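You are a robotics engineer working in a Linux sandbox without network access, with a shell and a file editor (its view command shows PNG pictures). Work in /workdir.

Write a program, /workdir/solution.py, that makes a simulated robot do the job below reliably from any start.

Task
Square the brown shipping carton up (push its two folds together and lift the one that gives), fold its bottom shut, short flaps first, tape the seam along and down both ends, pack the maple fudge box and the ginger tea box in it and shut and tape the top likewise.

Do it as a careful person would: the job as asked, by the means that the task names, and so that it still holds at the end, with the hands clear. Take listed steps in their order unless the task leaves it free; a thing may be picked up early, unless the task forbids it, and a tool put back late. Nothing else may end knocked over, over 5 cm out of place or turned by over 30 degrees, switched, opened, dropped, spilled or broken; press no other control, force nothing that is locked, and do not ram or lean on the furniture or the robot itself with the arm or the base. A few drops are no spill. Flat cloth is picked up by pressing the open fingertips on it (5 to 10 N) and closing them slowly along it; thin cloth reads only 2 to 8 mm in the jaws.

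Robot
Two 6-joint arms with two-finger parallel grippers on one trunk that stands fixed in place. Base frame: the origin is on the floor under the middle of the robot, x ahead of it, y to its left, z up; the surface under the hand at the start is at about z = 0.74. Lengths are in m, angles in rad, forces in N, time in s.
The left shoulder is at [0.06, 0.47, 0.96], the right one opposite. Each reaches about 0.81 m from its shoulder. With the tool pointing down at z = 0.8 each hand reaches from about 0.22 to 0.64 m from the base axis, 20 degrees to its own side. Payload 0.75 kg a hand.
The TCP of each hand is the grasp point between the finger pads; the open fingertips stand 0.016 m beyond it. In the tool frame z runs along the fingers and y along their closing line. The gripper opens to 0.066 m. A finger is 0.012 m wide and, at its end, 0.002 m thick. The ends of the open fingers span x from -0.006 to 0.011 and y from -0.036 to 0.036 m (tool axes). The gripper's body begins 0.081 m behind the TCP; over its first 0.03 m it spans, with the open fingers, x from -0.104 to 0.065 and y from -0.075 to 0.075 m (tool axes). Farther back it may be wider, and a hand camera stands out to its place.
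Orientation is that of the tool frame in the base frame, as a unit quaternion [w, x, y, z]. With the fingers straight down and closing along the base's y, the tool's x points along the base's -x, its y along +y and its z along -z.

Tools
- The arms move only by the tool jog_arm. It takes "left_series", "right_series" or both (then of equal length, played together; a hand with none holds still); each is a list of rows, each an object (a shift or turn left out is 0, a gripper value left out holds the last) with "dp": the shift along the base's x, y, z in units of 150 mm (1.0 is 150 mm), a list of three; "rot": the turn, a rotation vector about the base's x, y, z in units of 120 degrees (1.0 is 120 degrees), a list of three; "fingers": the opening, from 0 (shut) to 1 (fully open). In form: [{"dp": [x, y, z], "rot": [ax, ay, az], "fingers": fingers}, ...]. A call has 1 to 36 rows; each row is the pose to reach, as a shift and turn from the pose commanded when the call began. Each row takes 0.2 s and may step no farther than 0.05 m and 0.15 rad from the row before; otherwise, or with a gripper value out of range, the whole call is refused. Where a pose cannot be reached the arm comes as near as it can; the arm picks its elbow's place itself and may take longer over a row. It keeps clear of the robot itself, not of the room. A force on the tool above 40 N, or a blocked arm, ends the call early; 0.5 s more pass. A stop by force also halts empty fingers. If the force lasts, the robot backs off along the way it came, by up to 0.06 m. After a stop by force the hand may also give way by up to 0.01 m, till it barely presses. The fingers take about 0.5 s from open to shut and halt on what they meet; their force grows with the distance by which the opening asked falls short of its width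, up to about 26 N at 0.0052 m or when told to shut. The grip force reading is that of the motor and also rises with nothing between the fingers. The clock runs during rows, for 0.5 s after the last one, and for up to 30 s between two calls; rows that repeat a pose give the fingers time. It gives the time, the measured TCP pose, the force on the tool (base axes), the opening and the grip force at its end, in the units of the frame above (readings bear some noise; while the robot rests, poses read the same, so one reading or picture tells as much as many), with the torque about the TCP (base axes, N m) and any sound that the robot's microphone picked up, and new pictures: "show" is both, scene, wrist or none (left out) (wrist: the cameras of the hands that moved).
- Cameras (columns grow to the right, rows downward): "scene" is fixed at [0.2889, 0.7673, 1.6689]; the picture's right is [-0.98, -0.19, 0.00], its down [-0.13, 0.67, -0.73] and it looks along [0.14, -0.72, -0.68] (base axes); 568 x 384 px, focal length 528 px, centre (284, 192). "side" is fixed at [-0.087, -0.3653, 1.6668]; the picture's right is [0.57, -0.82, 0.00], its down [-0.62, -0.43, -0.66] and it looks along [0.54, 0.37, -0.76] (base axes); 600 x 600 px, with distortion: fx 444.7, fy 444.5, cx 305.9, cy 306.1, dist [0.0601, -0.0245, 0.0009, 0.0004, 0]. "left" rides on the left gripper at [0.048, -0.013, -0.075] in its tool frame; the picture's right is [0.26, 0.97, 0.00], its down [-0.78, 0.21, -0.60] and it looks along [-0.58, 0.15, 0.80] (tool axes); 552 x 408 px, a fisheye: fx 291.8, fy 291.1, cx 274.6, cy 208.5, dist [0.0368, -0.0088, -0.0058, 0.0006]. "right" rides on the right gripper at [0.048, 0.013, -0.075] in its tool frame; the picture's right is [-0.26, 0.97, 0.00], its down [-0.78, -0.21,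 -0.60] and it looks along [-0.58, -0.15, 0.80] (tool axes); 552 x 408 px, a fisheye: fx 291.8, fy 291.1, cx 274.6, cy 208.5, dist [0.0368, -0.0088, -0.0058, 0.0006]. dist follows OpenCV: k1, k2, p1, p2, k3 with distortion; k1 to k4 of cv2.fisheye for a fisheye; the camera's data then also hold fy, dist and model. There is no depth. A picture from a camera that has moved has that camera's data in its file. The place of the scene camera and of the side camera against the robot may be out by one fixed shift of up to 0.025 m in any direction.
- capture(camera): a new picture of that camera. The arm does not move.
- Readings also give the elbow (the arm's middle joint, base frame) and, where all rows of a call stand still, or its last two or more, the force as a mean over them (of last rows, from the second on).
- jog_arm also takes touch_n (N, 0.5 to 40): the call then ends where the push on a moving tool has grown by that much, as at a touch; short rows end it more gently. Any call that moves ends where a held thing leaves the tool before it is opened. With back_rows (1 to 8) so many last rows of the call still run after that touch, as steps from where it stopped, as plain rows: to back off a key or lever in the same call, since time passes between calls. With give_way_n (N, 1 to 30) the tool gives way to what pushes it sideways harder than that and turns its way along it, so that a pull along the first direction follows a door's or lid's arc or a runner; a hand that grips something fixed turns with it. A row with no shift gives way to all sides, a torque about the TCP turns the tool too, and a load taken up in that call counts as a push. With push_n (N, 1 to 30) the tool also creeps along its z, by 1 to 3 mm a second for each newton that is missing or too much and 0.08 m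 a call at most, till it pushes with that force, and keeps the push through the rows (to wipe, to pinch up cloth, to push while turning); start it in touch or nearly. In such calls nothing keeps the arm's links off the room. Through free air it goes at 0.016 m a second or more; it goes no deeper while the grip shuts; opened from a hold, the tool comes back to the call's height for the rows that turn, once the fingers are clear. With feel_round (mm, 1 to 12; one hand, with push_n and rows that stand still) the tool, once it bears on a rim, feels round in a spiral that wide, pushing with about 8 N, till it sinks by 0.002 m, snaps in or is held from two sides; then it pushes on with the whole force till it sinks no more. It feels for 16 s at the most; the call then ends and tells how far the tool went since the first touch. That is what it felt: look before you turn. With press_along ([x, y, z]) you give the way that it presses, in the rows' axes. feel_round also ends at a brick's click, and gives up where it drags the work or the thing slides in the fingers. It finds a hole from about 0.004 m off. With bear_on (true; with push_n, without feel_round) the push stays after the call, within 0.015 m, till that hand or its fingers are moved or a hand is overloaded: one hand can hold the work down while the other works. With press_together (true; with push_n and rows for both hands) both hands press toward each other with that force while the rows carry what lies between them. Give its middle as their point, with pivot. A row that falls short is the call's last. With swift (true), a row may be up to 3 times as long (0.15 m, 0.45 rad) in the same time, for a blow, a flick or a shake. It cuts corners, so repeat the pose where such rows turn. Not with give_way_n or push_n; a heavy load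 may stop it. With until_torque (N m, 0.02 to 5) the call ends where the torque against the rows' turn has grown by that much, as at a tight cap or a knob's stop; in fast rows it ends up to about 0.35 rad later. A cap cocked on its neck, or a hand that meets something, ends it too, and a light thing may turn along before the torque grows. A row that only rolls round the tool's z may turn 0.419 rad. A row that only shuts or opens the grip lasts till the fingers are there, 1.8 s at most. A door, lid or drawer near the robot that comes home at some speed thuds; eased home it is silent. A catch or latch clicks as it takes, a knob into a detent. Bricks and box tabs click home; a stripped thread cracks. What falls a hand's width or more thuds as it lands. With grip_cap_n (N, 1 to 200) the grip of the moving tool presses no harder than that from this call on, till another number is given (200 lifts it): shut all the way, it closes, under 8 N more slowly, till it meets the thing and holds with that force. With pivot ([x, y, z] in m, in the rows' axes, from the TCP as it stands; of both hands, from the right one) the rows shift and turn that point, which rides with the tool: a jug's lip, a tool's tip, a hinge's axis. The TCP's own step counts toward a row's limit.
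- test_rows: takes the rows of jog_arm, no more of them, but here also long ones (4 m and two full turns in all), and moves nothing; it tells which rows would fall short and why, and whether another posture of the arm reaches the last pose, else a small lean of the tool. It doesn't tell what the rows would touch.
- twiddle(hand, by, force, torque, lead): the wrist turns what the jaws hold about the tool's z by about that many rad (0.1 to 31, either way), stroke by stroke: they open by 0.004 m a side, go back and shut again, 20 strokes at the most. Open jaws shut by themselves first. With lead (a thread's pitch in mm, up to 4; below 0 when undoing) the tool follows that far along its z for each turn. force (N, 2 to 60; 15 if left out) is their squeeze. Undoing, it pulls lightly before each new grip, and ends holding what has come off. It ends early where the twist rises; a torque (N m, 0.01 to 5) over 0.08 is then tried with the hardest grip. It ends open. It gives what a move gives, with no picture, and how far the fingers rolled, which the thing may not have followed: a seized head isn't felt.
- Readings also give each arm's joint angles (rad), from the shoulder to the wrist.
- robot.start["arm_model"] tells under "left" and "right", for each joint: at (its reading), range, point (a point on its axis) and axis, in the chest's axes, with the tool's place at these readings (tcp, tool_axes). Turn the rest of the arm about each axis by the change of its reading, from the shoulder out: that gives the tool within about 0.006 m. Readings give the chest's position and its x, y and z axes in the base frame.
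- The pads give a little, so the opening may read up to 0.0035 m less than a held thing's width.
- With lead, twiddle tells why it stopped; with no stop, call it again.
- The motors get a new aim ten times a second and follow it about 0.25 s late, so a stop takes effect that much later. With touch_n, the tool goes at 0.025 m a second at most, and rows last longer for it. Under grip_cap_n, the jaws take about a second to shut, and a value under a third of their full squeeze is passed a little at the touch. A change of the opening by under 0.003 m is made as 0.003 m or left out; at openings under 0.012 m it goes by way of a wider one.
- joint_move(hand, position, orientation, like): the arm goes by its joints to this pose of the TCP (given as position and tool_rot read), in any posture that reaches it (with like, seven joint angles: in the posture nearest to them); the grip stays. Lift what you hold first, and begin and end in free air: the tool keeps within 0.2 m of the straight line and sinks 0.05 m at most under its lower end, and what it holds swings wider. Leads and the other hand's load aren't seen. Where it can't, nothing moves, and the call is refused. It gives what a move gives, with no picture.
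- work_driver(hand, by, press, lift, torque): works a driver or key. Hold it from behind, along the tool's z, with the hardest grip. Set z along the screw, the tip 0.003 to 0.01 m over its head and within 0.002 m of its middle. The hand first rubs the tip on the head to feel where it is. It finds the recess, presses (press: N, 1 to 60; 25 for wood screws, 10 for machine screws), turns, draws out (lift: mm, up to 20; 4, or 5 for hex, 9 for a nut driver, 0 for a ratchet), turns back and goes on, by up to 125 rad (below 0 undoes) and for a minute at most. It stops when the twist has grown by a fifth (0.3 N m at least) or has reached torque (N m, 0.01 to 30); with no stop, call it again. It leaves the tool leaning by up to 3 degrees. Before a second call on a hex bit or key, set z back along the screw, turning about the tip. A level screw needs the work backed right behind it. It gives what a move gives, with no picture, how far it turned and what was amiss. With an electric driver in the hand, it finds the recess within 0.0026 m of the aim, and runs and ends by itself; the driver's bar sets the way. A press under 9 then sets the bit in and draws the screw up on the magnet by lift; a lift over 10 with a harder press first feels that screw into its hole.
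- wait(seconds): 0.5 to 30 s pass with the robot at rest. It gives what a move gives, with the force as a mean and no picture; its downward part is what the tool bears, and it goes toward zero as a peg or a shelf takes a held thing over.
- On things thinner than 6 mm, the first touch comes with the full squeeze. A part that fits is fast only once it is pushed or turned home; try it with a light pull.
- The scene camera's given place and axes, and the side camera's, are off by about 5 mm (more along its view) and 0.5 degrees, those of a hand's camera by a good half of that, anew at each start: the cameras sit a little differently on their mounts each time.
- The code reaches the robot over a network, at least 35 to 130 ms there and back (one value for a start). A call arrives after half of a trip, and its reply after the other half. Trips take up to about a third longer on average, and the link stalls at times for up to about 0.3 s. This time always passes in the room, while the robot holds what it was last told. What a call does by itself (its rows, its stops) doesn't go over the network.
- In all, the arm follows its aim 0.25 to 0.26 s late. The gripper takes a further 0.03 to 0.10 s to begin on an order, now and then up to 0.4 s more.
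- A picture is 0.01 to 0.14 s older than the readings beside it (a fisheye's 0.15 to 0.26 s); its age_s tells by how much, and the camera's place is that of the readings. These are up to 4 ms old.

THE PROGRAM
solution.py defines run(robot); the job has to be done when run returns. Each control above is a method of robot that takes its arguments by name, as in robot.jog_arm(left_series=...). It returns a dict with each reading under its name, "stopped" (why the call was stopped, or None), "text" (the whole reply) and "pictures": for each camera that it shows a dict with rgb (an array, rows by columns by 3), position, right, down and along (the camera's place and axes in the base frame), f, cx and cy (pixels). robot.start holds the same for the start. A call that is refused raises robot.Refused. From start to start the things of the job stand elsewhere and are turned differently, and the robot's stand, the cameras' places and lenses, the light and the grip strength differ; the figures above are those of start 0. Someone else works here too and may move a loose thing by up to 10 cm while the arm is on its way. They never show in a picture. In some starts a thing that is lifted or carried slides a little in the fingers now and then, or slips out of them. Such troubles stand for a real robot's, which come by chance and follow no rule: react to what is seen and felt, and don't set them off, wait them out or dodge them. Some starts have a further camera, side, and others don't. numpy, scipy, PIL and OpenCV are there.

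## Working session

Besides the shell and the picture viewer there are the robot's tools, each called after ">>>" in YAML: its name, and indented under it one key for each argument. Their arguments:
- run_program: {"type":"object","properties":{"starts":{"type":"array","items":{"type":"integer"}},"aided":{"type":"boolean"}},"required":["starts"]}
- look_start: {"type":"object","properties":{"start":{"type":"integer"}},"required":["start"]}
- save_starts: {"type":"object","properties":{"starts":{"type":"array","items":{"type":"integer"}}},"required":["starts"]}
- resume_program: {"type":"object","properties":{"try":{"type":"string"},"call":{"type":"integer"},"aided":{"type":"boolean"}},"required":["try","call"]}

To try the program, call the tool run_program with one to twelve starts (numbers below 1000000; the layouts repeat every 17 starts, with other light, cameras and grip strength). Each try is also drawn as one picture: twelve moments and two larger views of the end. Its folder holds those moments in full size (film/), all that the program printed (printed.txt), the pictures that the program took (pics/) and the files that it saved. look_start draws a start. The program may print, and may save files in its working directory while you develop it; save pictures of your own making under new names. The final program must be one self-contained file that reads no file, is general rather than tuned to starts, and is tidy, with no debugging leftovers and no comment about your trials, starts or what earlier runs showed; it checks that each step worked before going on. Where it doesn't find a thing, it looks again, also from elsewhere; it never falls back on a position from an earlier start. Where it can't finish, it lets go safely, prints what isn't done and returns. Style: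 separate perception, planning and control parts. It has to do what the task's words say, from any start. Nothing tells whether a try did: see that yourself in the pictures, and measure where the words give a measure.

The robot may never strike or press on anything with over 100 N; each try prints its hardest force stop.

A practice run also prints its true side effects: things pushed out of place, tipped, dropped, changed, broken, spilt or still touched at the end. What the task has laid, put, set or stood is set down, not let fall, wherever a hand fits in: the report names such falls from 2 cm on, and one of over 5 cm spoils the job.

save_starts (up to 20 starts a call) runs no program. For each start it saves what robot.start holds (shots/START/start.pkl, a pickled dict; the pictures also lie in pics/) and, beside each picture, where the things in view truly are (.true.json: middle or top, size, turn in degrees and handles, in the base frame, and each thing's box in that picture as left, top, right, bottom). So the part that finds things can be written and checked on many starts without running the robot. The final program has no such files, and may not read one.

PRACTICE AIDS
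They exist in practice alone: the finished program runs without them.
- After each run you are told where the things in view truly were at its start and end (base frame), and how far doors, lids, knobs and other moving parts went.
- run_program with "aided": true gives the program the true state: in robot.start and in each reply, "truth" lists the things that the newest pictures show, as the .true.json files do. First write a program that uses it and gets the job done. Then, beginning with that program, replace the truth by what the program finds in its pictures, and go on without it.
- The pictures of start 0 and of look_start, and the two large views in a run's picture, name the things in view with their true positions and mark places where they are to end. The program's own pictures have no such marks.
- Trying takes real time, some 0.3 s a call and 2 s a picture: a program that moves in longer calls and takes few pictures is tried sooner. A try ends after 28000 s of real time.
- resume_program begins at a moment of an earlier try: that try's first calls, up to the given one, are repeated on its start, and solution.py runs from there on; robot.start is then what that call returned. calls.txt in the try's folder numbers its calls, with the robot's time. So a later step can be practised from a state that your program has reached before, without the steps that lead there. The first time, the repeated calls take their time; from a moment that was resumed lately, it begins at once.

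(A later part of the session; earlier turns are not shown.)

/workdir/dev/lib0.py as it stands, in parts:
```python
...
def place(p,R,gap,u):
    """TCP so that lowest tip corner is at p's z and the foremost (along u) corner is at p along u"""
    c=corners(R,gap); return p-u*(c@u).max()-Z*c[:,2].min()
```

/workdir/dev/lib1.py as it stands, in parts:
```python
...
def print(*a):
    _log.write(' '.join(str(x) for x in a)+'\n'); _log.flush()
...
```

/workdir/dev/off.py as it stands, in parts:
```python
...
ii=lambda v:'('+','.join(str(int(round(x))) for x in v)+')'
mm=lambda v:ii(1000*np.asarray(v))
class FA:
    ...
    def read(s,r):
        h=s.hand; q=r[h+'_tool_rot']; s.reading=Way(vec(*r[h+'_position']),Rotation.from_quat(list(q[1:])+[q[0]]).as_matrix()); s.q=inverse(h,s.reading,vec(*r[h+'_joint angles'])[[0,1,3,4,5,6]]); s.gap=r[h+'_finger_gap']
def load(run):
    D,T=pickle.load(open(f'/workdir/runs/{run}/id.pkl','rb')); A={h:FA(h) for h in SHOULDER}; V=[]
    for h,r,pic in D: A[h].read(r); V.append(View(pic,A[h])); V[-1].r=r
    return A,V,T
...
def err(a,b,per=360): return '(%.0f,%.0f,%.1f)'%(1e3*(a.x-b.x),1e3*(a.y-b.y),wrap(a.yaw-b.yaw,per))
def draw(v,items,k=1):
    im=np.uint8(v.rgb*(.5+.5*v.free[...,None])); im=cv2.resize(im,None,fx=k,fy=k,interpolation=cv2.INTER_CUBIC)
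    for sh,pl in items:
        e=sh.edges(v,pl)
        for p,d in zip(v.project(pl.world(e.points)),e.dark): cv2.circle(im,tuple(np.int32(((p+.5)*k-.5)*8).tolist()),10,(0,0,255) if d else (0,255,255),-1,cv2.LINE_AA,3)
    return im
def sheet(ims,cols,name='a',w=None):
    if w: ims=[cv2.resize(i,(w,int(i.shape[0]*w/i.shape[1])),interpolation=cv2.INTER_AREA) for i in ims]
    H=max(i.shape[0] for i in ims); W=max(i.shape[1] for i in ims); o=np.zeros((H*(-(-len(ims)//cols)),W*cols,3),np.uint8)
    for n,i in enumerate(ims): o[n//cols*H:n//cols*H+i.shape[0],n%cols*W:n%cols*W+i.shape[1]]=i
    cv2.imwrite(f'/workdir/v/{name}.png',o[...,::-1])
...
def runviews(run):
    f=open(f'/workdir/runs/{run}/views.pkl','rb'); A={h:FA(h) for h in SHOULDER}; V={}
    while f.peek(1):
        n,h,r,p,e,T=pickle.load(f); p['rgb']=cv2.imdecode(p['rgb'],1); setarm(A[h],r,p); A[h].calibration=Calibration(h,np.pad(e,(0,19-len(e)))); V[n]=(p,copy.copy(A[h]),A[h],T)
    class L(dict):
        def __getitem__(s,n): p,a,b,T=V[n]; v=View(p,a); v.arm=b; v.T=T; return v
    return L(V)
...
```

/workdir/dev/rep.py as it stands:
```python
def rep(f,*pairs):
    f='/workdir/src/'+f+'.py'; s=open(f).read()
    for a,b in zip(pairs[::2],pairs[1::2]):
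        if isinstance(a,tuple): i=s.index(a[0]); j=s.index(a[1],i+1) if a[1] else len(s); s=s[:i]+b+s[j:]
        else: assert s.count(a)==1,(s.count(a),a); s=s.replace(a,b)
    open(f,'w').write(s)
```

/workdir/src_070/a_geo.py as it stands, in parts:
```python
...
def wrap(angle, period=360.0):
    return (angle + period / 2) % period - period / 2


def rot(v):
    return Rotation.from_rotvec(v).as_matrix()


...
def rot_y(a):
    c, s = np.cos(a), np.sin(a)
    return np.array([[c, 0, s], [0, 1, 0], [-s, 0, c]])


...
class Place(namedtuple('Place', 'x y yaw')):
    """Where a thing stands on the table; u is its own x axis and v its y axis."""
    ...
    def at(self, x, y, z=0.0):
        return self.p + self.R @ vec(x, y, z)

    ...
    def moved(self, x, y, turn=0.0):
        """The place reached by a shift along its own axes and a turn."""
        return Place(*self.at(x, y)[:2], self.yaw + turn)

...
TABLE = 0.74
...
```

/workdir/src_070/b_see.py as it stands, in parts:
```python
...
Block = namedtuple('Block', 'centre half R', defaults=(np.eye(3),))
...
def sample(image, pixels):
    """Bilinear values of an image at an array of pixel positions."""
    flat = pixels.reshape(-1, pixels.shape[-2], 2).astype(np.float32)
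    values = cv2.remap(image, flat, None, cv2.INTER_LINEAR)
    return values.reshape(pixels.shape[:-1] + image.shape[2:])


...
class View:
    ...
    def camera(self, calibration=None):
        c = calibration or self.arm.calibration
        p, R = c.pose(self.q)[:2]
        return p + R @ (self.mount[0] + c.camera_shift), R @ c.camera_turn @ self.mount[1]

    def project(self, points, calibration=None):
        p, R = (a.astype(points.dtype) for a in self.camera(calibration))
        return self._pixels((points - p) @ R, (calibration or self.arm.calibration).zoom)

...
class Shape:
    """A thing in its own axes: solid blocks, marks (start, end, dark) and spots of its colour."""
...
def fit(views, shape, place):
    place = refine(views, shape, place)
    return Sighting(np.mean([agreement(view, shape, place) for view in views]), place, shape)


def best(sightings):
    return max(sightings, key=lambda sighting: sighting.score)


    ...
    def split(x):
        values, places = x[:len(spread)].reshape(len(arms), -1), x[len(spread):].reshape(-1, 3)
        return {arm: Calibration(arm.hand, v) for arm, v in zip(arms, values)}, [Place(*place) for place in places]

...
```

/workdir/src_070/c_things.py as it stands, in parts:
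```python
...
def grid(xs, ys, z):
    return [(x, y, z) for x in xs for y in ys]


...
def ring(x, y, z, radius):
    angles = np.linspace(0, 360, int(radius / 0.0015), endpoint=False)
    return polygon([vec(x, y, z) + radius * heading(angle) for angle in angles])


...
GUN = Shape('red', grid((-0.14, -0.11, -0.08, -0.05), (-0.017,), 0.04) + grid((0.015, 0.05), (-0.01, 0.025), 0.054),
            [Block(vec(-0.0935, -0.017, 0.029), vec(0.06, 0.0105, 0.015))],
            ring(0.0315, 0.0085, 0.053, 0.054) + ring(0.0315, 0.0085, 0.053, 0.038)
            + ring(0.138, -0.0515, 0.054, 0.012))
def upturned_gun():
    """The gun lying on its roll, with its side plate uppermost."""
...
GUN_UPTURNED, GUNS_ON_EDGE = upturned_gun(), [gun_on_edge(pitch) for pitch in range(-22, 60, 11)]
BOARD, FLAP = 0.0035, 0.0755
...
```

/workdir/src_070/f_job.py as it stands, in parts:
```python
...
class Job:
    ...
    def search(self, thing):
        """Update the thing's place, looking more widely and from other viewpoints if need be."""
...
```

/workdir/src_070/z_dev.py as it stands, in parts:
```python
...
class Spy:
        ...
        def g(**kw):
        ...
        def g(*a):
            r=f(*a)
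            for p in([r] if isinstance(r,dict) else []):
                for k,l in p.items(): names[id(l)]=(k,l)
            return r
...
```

View /workdir/v/a.png

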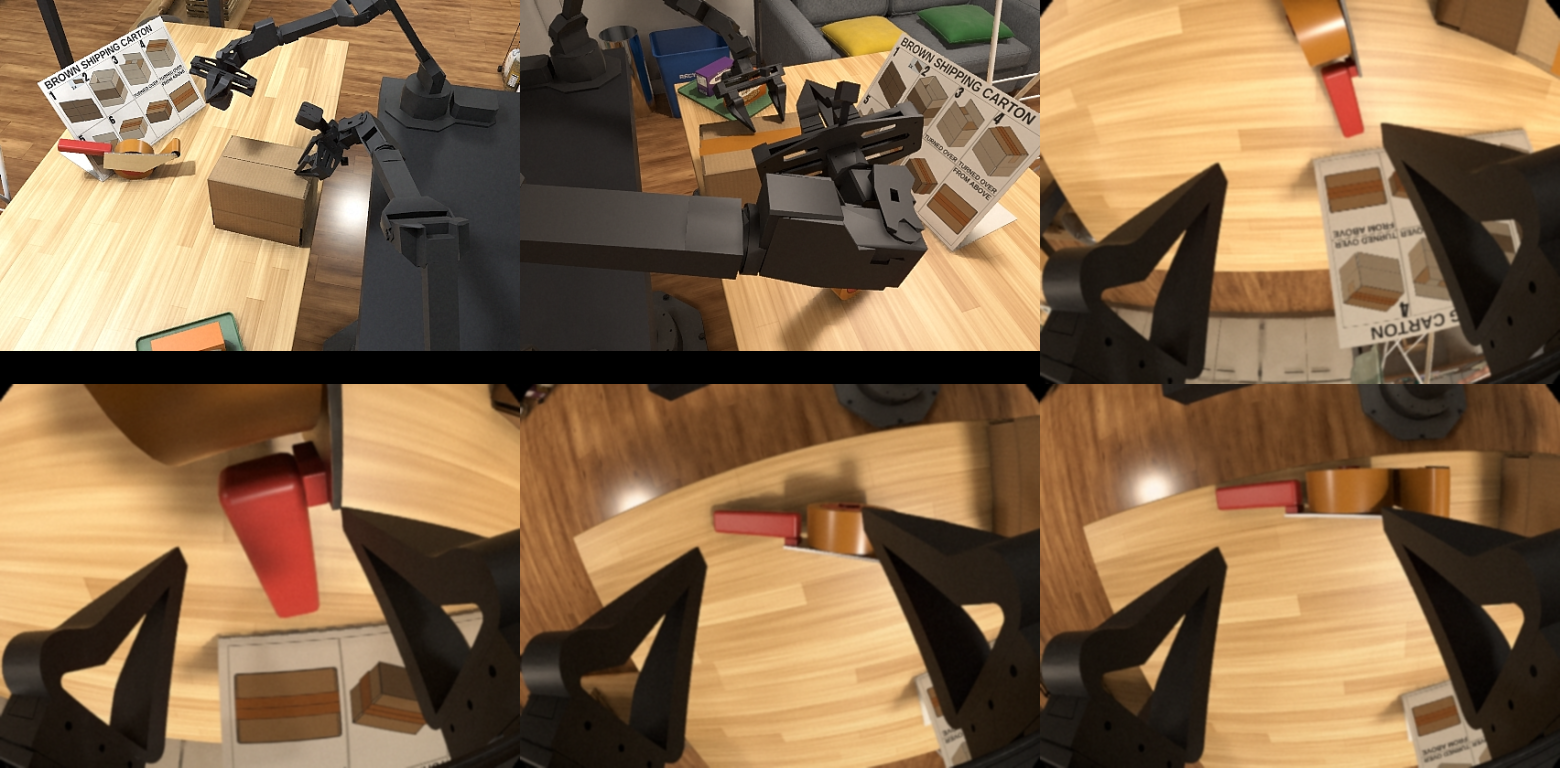

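```bash
cd /workdir/dev; cat > g1.py <<'EOF'
exec(open('off.py').read())
for s in GUNS_ON_EDGE: b=s.blocks[0]; print(mm(b.centre-b.axes[:,0]*.06) if hasattr(b,'axes') else mm(b.centre-b[2][:,0]*.06),end=' ')
print()
import pickle
for d in sorted(glob.glob('/workdir/runs/06[2-9]_*')+glob.glob('/workdir/runs/070_*')):
    try: f=open(d+'/views.pkl','rb')
    except: continue
    last=None; o=[]
    while f.peek(1):
        n,h,r,p,e,T=pickle.load(f); g=T.get('red tape gun')
        if g and g.get('tilt',0)>30 and isinstance(r,tuple) and h=='right' and r[2]>.06 and g['centre'][2]<.86:
            k=(mm(g['centre']),g['yaw'],g['tilt'])
            if k!=last: o.append([n,n,k]); last=k; G=g
            o[-1][1]=n
    if o: print(d[14:],o)
print(G)
EOF
python3 g1.py; sed -n '1,/^def agreement/p' ../src/b_see.py
```

```text
(-162,0,-39) (-177,0,-6) (-185,0,28) (-186,0,64) (-181,0,100) (-169,0,133) (-151,0,164) (-127,0,191) 
066_start2 [[541, 541, ('(579,-397,767)', -142.0, 176)], [544, 544, ('(580,-398,767)', -142.0, 176)], [547, 547, ('(581,-398,767)', -143.0, 176)], [550, 550, ('(582,-399,767)', -143.0, 176)]]
066_start3 [[307, 313, ('(473,-651,767)', -164.0, 176)]]
068_start1 [[316, 357, ('(622,-370,805)', -171.0, 90)]]
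068_start11 [[272, 281, ('(707,-389,823)', -158.0, 90)], [287, 287, ('(729,-383,799)', -160.0, 90)], [291, 332, ('(718,-395,789)', -161.0, 90)]]
068_start14 [[308, 316, ('(633,-447,767)', -165.0, 176)], [327, 336, ('(666,-461,767)', -172.0, 176)]]
068_start15 [[415, 415, ('(456,-615,767)', 172.0, 176)], [418, 418, ('(456,-618,767)', 172.0, 175)], [421, 421, ('(457,-619,767)', 172.0, 176)], [426, 426, ('(457,-623,767)', 171.0, 175)], [435, 435, ('(424,-450,767)', 61.0, 176)], [440, 440, ('(422,-449,767)', 61.0, 176)], [486, 527, ('(757,-479,789)', 162.0, 90)]]
068_start5 [[279, 279, ('(522,-577,768)', 140.0, 174)], [282, 282, ('(522,-578,767)', 140.0, 176)], [287, 287, ('(520,-582,768)', 140.0, 174)], [291, 291, ('(521,-582,767)', 140.0, 176)], [302, 307, ('(424,-458,767)', 60.0, 176)], [354, 354, ('(471,-443,827)', -172.0, 90)], [358, 358, ('(414,-445,817)', -173.0, 90)], [362, 403, ('(413,-445,817)', -173.0, 90)]]
068_start7 [[267, 287, ('(816,-545,767)', 176.0, 176)]]
070_start17 [[257, 353, ('(867,-87,789)', -145.0, 90)]]
070_start30 [[271, 340, ('(566,-314,789)', -160.0, 90)], [355, 377, ('(565,-321,789)', -164.0, 90)], [381, 396, ('(564,-321,789)', -163.0, 90)], [407, 440, ('(407,-453,789)', 75.0, 90)], [450, 586, ('(338,-439,789)', 85.0, 90)]]
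{'name': 'red tape gun', 'centre': [0.338, -0.439, 0.789], 'size': [0.307, 0.125, 0.058], 'yaw': 85.0, 'tilt': 90, 'foot_top_z': [0.676, 0.903], 'handles': [[0.33, -0.532, 0.772]]}


# =====================================================================================
# Perception: pictures, edge models and their fitting
# =====================================================================================

Block = namedtuple('Block', 'centre half R', defaults=(np.eye(3),))
Edges = namedtuple('Edges', 'points tangents dark part')
Matches = namedtuple('Matches', 'points pixels normals weights')
Sighting = namedtuple('Sighting', 'score place shape')

STAND = Block(vec(-0.1, 0, 0.81), vec(0.305, 0.75, 0.02))
FINGER_RIM = np.array([(0.0202, 0.0235, -0.0385), (0.0090, 0.0002, 0.0160),
                       (-0.0012, 0.0000, 0.0160), (-0.0260, 0.0064, -0.0600)])
TIP = FINGER_RIM[1:3].mean(0)
KNUCKLE = np.array([(x, y, z) for x, z in ((0.018, -0.04), (0.025, -0.049), (0.025, -0.075)) for y in (0.005, 0.028)])
COLOURS = {  # hue range (degrees), least saturation, greatest saturation, least value
    'green': (75, 175, 0.12, 1.0, 0.1), 'purple': (245, 320, 0.15, 1.0, 0.1),
    'orange': (10, 65, 0.08, 1.0, 0.3), 'red': (-25, 11, 0.25, 1.0, 0.25),
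    'brown': (10, 48, 0.15, 0.8, 0.08), 'white': (0, 360, 0.0, 0.27, 0.2)}


def sample(image, pixels):
    """Bilinear values of an image at an array of pixel positions."""
    flat = pixels.reshape(-1, pixels.shape[-2], 2).astype(np.float32)
    values = cv2.remap(image, flat, None, cv2.INTER_LINEAR)
    return values.reshape(pixels.shape[:-1] + image.shape[2:])


def blur(image, sigma):
    return cv2.GaussianBlur(image, (0, 0), sigma)


def hidden(points, eye, blocks):
    """Which points have one of the blocks between them and the eye."""
    covered = np.zeros(len(points), bool)
    for block in blocks:
        start, ray = (points - block.centre) @ block.R, (eye - points) @ block.R + 1e-9
        a, b = (-block.half - start) / ray, (block.half - start) / ray
        covered |= np.minimum(a, b).max(1).clip(0.01) < np.maximum(a, b).min(1).clip(None, 1)
    return covered


class Calibration:
    """How one arm and its camera differ from what the robot reports of them."""

    SPREAD = np.r_[0.015, 0.005, 0.005, 0.04, 0.025, 0.045, np.repeat([0.002, 0.005, 0.003, 0.004], 3), 0.003]

    def __init__(self, hand, values=0 * SPREAD):
        self.hand, self.values = hand, values
        self.joints, self.camera_shift, camera_turn, shift, turn, zoom = np.split(values, [6, 9, 12, 15, 18])
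        self.camera_turn, self.turn, self.zoom = rot(camera_turn), rot(turn), 1 + float(zoom[0])
        self.shift = shift + SHOULDER[hand] - self.turn @ SHOULDER[hand]

    def pose(self, q):
        """The tool's true pose at these joint readings."""
        p, R = forward(self.hand, q + self.joints)[:2]
        return Way(self.shift + self.turn @ p, self.turn @ R)

    def on_arm(self, way):
        """A true pose as seen from the arm's slightly misplaced foot."""
        return way._replace(p=(way.p - self.shift) @ self.turn, R=self.turn.T @ way.R)


class View:
    """One picture of a hand camera; it follows later corrections of its arm's calibration."""

    def __init__(self, picture, arm):
        self.arm, self.q, self.gap = arm, arm.q, arm.gap
        p, R = arm.reading[:2]
        axes = Rotation.from_matrix(np.c_[picture['right'], picture['down'], picture['along']])
        self.mount = R.T @ (picture['position'] - p), R.T @ axes.as_matrix()
        self.focal = np.float32([picture['f'], picture.get('fy', picture['f'])])
        self.middle = np.float32([picture['cx'], picture['cy']])
        self.lens = np.float32([*picture['dist'][::-1], 1])
        self.rgb = blur(np.float32(picture['rgb']), 0.8)
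        self.tone = np.log(self.rgb + 25) * np.float32([0.85, 0.5, 0.2])
        self.hsv = cv2.cvtColor(self.rgb / 255, cv2.COLOR_RGB2HSV)
        self.free = self._beside_fingers()
        gx, gy = (cv2.Sobel(self.tone, -1, *order, scale=1 / 8) for order in ((1, 0), (0, 1)))
        xx, yy, xy = (gx * gx).sum(2), (gy * gy).sum(2), (gx * gy).sum(2)
        self.grain = np.dstack([yy - xx, -2 * xy]) * (self.free / (xx + yy + 0.025 ** 2))[..., None]

    def _pixels(self, local, zoom):
        radius = np.hypot(local[..., 0], local[..., 1]) + 1e-9
        angle = np.minimum(np.arctan2(radius, local[..., 2]), 1.5)
        scale = zoom * angle * np.polyval(self.lens, angle * angle) / radius
        return local[..., :2] * scale[..., None] * self.focal + self.middle

    def project_held(self, points, calibration=None):
        """The pixels of points given in the tool's axes."""
        c = calibration or self.arm.calibration
        return self._pixels((points - self.mount[0] - c.camera_shift) @ c.camera_turn @ self.mount[1], c.zoom)

    def project_finger(self, points, side, calibration=None):
        return self.project_held((points + Y * self.gap / 2) * (1, side, 1), calibration)

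    def _beside_fingers(self):
        free = np.pad(np.ones(np.subtract(self.rgb.shape[:2], 2), np.float32), 1)
        for side in (-1, 1):
            for corners in (FINGER_RIM, np.r_[KNUCKLE, FINGER_RIM[[0, 3]]]):
                hull = cv2.convexHull(np.int32(self.project_finger(corners, side)))
                cv2.fillConvexPoly(free, hull, 0)
                cv2.polylines(free, [hull], True, 0, 20)
        return cv2.erode(free, np.ones((5, 5)))

    def fingertip(self, side):
        """The pixel of a fingertip's middle, from the dark finger's outline; fingers open."""
        a, b, c, d = FINGER_RIM
        rim = np.r_[np.linspace(b + 0.3 * (a - b), b, 12), np.linspace(b, c, 12)[1:-1],
                    np.linspace(c, c + 0.25 * (d - c), 12)]
        pixels = self.project_finger(rim, side)
        outward = np.gradient(pixels, axis=0)[:, ::-1] * (-side, side)
        outward /= norm(outward, axis=1, keepdims=True)
        grey, shift = self.rgb.sum(2), np.zeros(2)
        for step in (1.0, 0.1):
            shifts = shift + step * np.mgrid[-25:26, -25:26].reshape(2, -1).T
            line = pixels + shifts[:, None]
            contrast = sample(grey, line + 1.5 * outward) - sample(grey, line - 1.5 * outward)
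            shift = shifts[contrast.sum(1).argmax()]
        return self.project_finger(TIP, side) + shift

    def camera(self, calibration=None):
        c = calibration or self.arm.calibration
        p, R = c.pose(self.q)[:2]
        return p + R @ (self.mount[0] + c.camera_shift), R @ c.camera_turn @ self.mount[1]

    def project(self, points, calibration=None):
        p, R = (a.astype(points.dtype) for a in self.camera(calibration))
        return self._pixels((points - p) @ R, (calibration or self.arm.calibration).zoom)

    def project_edges(self, points, tangents):
        pixels = self.project(points)
        along = self.project(points + 0.002 * tangents) - pixels
        return pixels, along / (np.hypot(along[..., :1], along[..., 1:]) + 1e-9)

    def coloured(self, name):
        low, high, dull, vivid, dim = COLOURS[name]
        hue, saturation, value = cv2.split(self.hsv)
        return self.free * (((hue - low) % 360 <= high - low) & (saturation >= dull)
                            & (saturation <= vivid) & (value >= dim))

    def match(self, edges, place, width):
        """For each model edge point, the best picture edge within `width` pixels across it."""
        pixels, along = self.project_edges(place.world(edges.points), edges.tangents @ place.R.T)
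        normals = along[:, ::-1] * (-1, 1)
        offsets = np.arange(-width, width + 0.1, 0.25)[:, None]
        line = pixels + offsets[..., None] * normals

        def tone(across):
            return sum(sample(self.tone, line + across * normals + k * along) for k in (-2, 0, 2)) / 3

        step = norm(tone(0.8) - tone(-0.8), axis=2)
        ridge = np.minimum(tone(-2.5).sum(2), tone(2.5).sum(2)) - tone(0).sum(2)
        strength = np.where(edges.dark, 2 * ridge, step).clip(0)
        peak = np.pad((strength[1:-1] >= strength[:-2]) & (strength[1:-1] > strength[2:]), ((1, 1), (0, 0)))
        quality = peak * strength ** 2 / (strength ** 2 + 0.06 ** 2) * (sample(self.free, line) > 0.99)
        best = (quality * (1 - 0.5 * (offsets / width) ** 2)).argmax(0), np.arange(len(pixels))
        return Matches(edges.points, line[best], normals, quality[best])

    def misfit(self, matches, place, calibration=None):
        pixels = self.project(place.world(matches.points), calibration)
        return ((pixels - matches.pixels) * matches.normals).sum(1)


class Shape:
    """A thing in its own axes: solid blocks, marks (start, end, dark) and spots of its colour."""

    def __init__(self, colour, spots, blocks, marks=(), form=None):
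        self.colour, self.spots, self.blocks, self.marks = colour, np.array(spots, float), blocks, marks
        self.form = form

    def _segments(self, eye):
        for part, (centre, half, R) in enumerate(self.blocks):
            seen_from = (eye - centre) @ R
            for i, j, k in ((0, 1, 2), (1, 2, 0), (2, 0, 1)):
                for sj, sk in ((1, 1), (1, -1), (-1, 1), (-1, -1)):
                    faces = int(sj * seen_from[j] > half[j]) + int(sk * seen_from[k] > half[k])
                    middle = centre + sj * half[j] * R[:, j] + sk * half[k] * R[:, k]
                    if faces == 1 or faces == 2 and min(half[j], half[k]) > 0.008:
                        yield middle - half[i] * R[:, i], middle + half[i] * R[:, i], False, part
        for start, end, dark in self.marks:
            yield vec(*start), vec(*end), dark, -1

    def edges(self, view, place, eye=None):
        """Points on the edges that show when the thing stands at `place`."""
        eye = view.camera()[0] if eye is None else eye
        rows = []
        for start, end, dark, part in self._segments(place.local(eye)):
            count = int(norm(end - start) / 0.009)
            rows += [(start + (end - start) * (i + 0.5) / count, end - start, dark, part) for i in range(count)]
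        points, tangents, dark, part = map(np.array, zip(*rows))
        shown = ~hidden(points, place.local(eye), self.blocks) & ~hidden(place.world(points), eye, [STAND])
        tangents = tangents / norm(tangents, axis=1, keepdims=True)
        return Edges(points[shown], tangents[shown], dark[shown], part[shown])


def robust(misfit, weights, scale):
    """Residuals whose squares sum to a weighted Cauchy loss."""
    return np.sign(misfit) * scale * np.sqrt(weights * np.log1p((misfit / scale) ** 2))


def support(view, edges, place):
    """For each edge point, how well the picture bears it out (0..1), and whether it is in sight."""
    matches = view.match(edges, place, 3)
    shown = sample(view.free, view.project(place.world(edges.points)))
    return matches.weights * np.exp(-(view.misfit(matches, place) / 2) ** 2), shown


def agreement(view, shape, place):
```

```bash
cd /workdir/dev; cat > /tmp/e.py <<'EOF'
from rep import rep
rep('c_things',("def gun_on_edge(","BOARD, FLAP ="),
'''def gun_on_edge(pitch, plate_side):
    """The gun standing on edge with its butt raised by `pitch`, about its roll; its plate is toward y or -y."""
    R = rot_y(rad(pitch)) @ rot(X * rad(90 * plate_side))

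    def placed(points):
        return (np.array(points) - (0.0315, 0.0085, 0.029)) @ R.T + 0.055 * Z

    rims = [placed(mark[:2]) for z in (0.005, 0.053) for mark in ring(0.0315, 0.0085, z, 0.054)]
    plate = placed([(-0.045, -0.035, 0), (0.136, -0.061, 0)])
    nose = placed([(0.085, -0.03, 0.053), (0.149, -0.0515, 0.053), (0.149, -0.0515, 0.002)])
    lines = [rim for rim in rims if rim[0, 2] > 0.06] + [plate, nose[:2], nose[1:]]
    centre, half, _ = GUN.blocks[0]
    return Shape('red', placed(grid((-0.14, -0.11, -0.08, -0.05), (-0.017,), 0.029)), [Block(placed(centre), half, R)],
                 [(*line, False) for line in lines])


GUN_UPTURNED = upturned_gun()
GUNS_ON_EDGE = [gun_on_edge(-7, 1)] + [gun_on_edge(pitch, -1) for pitch in range(-19, 60, 12)]

''')
EOF
PYTHONPATH=. python3 /tmp/e.py; cat > g1.py <<'EOF'
exec(open('off.py').read())
ims=[]
for run,cs in(('070_start30',(301,304,307,316,425,431)),('068_start1',(316,357)),('068_start5',(362,403)),('068_start15',(486,)),('068_start11',(291,))):
    V=runviews(run)
    for c in cs:
        v=V[c]; g=v.T['red tape gun']; pl=Place(*g['centre'][:2],g['yaw']).moved(.033,0)
        S=[fit([v],s,pl) for s in GUNS_ON_EDGE]; s=best(S); print(run,c,ii([100*x.score for x in S]),err(s.place,pl))
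        im=draw(v,[(s.shape,s.place)],2); x,y=np.int32(2*v.project(s.place.at(-.03,0,.07))); im=np.pad(im,((200,200),(200,200),(0,0))); x=np.clip(x,0,1100);y=np.clip(y,0,800); ims.append(im[y+10:y+390,x+10:x+390])
sheet(ims,4)
EOF
python3 g1.py
```

```text
070_start30 301 (51,69,55,49,44,43,39,39) (1,-1,0.7)
070_start30 304 (37,53,36,29,28,28,30,26) (1,-0,2.0)
070_start30 307 (35,48,32,25,25,29,31,25) (1,-2,-0.8)
070_start30 316 (66,69,65,53,55,54,49,44) (4,-2,0.2)
070_start30 425 (44,57,46,42,34,30,30,28) (0,4,0.5)
070_start30 431 (36,62,46,28,32,28,26,28) (1,5,0.1)
068_start1 316 (25,37,45,67,52,37,28,30) (-0,-1,-0.1)
068_start1 357 (34,40,54,72,61,49,42,34) (-3,-3,0.1)
068_start5 362 (23,18,22,20,24,50,39,26) (-2,0,2.0)
068_start5 403 (2,3,2,2,4,0,0,0) (2,4,-2.3)
068_start15 486 (28,39,29,30,22,17,23,25) (0,-8,-0.5)
068_start11 291 (39,54,31,34,30,33,30,25) (2,2,2.3)
```

View /workdir/v/a.png

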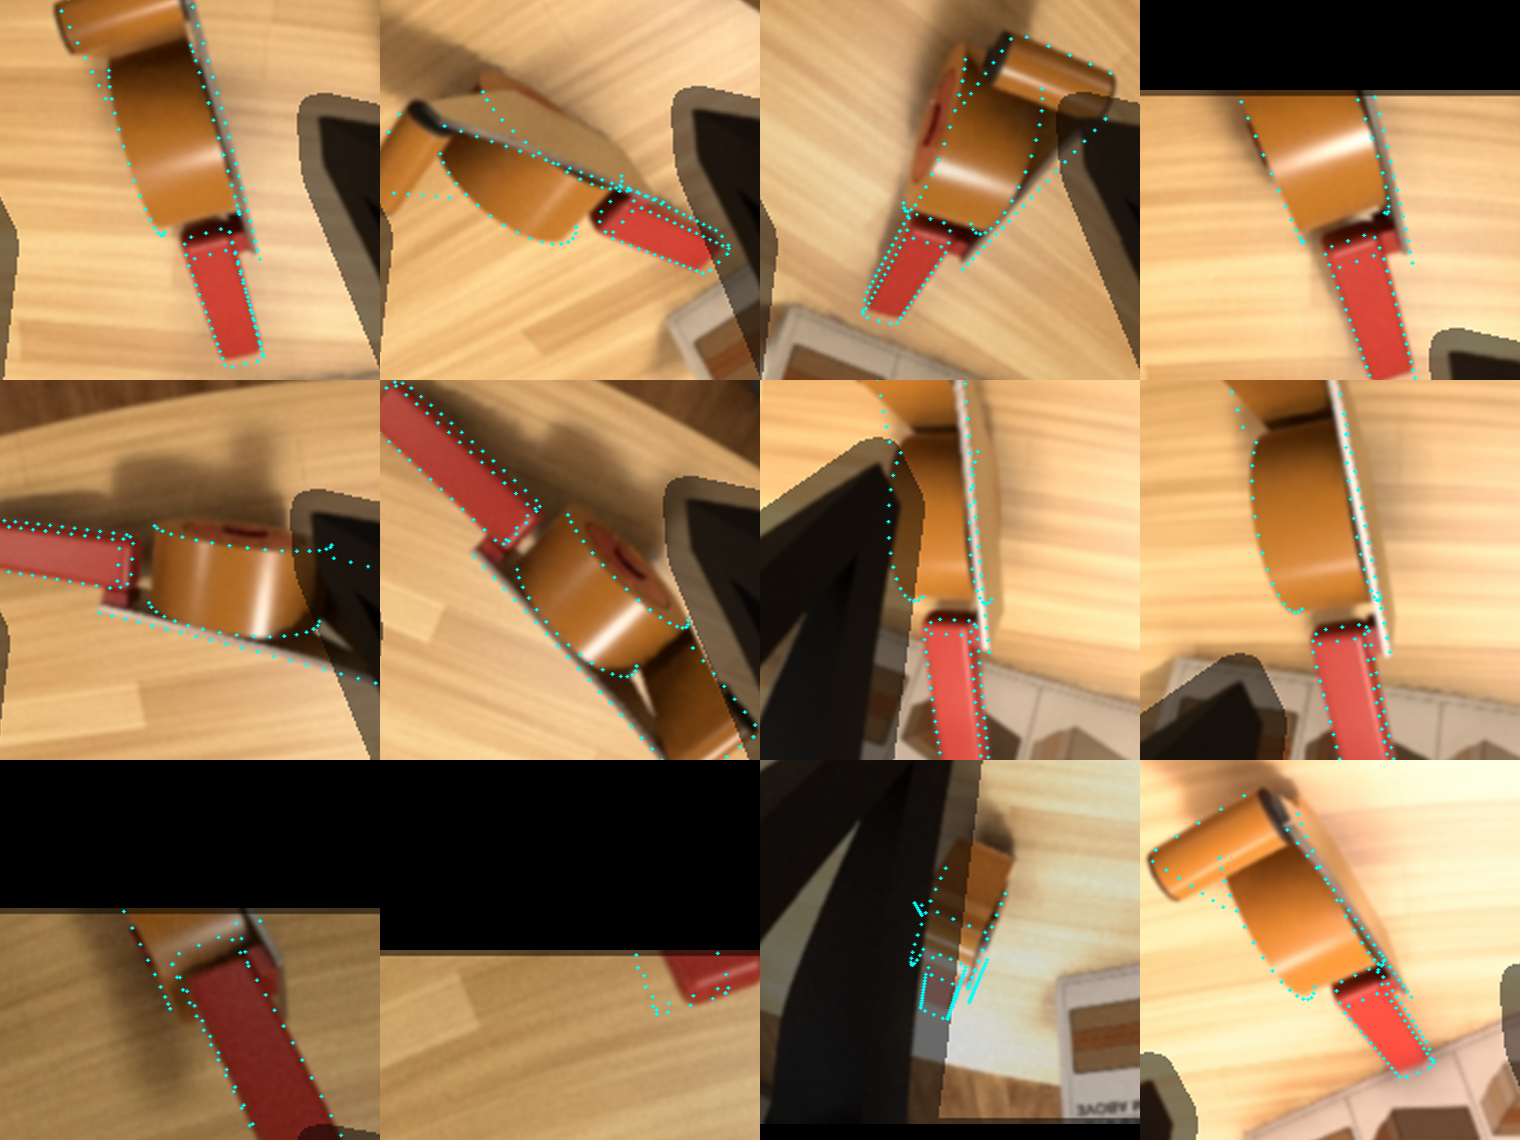

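```bash
cd /workdir
cd dev; cat > g2.py <<'EOF'
exec(open('off.py').read())
import re
ims=[]
runs={int(d.split('start')[1])%17:d[14:] for d in sorted(glob.glob('/workdir/runs/06[79]_*'))}
x,y=np.meshgrid(np.arange(.9,.1,-.004),np.arange(.75,-.95,-.004),indexing='ij'); P=np.stack([x,y,0*x+TABLE],-1)
for n in (0,1,2,5,7,10,12,13,14):
    V=runviews(runs[n]); acc=np.zeros(x.shape+(3,)); W=np.zeros(x.shape)+1e-9
    for c in [k for k in V if k<66]:
        v=V[c]; px=v.project(P); e=v.camera()[0]; w=sample(v.free,px)*((e[2]-TABLE)/norm(P-e,axis=-1))**8*(((P-e)@v.camera()[1][:,2])>.05); acc+=w[...,None]*sample(v.rgb,px); W+=w
    im=np.uint8(acc/W[...,None]); g=(abs(wrap(x,.1))<.002)&(abs(wrap(y,.02))<.003)|(abs(wrap(y,.1))<.0021)&(abs(wrap(x,.02))<.002); im[g]=(0,0,255); im[abs(x-.4)<.002]=(0,160,255)
    L=open(f'/workdir/runs/{runs[n]}/log.txt').read(); print(n,re.search(r'red \S+ (\S+ \S+)',L)[1],re.search(r'white \S+ (\S+ \S+ \S+)',L)[1])
    cv2.putText(im,str(n),(5,20),0,.7,(255,0,255),2); ims.append(im)
sheet(ims,3)
EOF
python3 g2.py
```

```text
0 (501,-567) -3.7 (744,-273) -99.8 s0.48
1 (488,-622) 0.4 (736,-311) -100.8 s0.54
2 (483,-545) -6.9 (746,-193) -94.6 s0.52
5 (521,-544) -23.5 (738,-258) -82.7 s0.54
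7 (487,-612) -5.8 (740,-292) -74.5 s0.58
10 (437,-575) 4.4 (654,-372) -93.1 s0.47
12 (418,-425) 20.1 (611,-205) -87.7 s0.50
13 (498,-560) -16.0 (736,-124) -80.6 s0.54
14 (523,-403) -34.9 (731,-110) -90.5 s0.53
```

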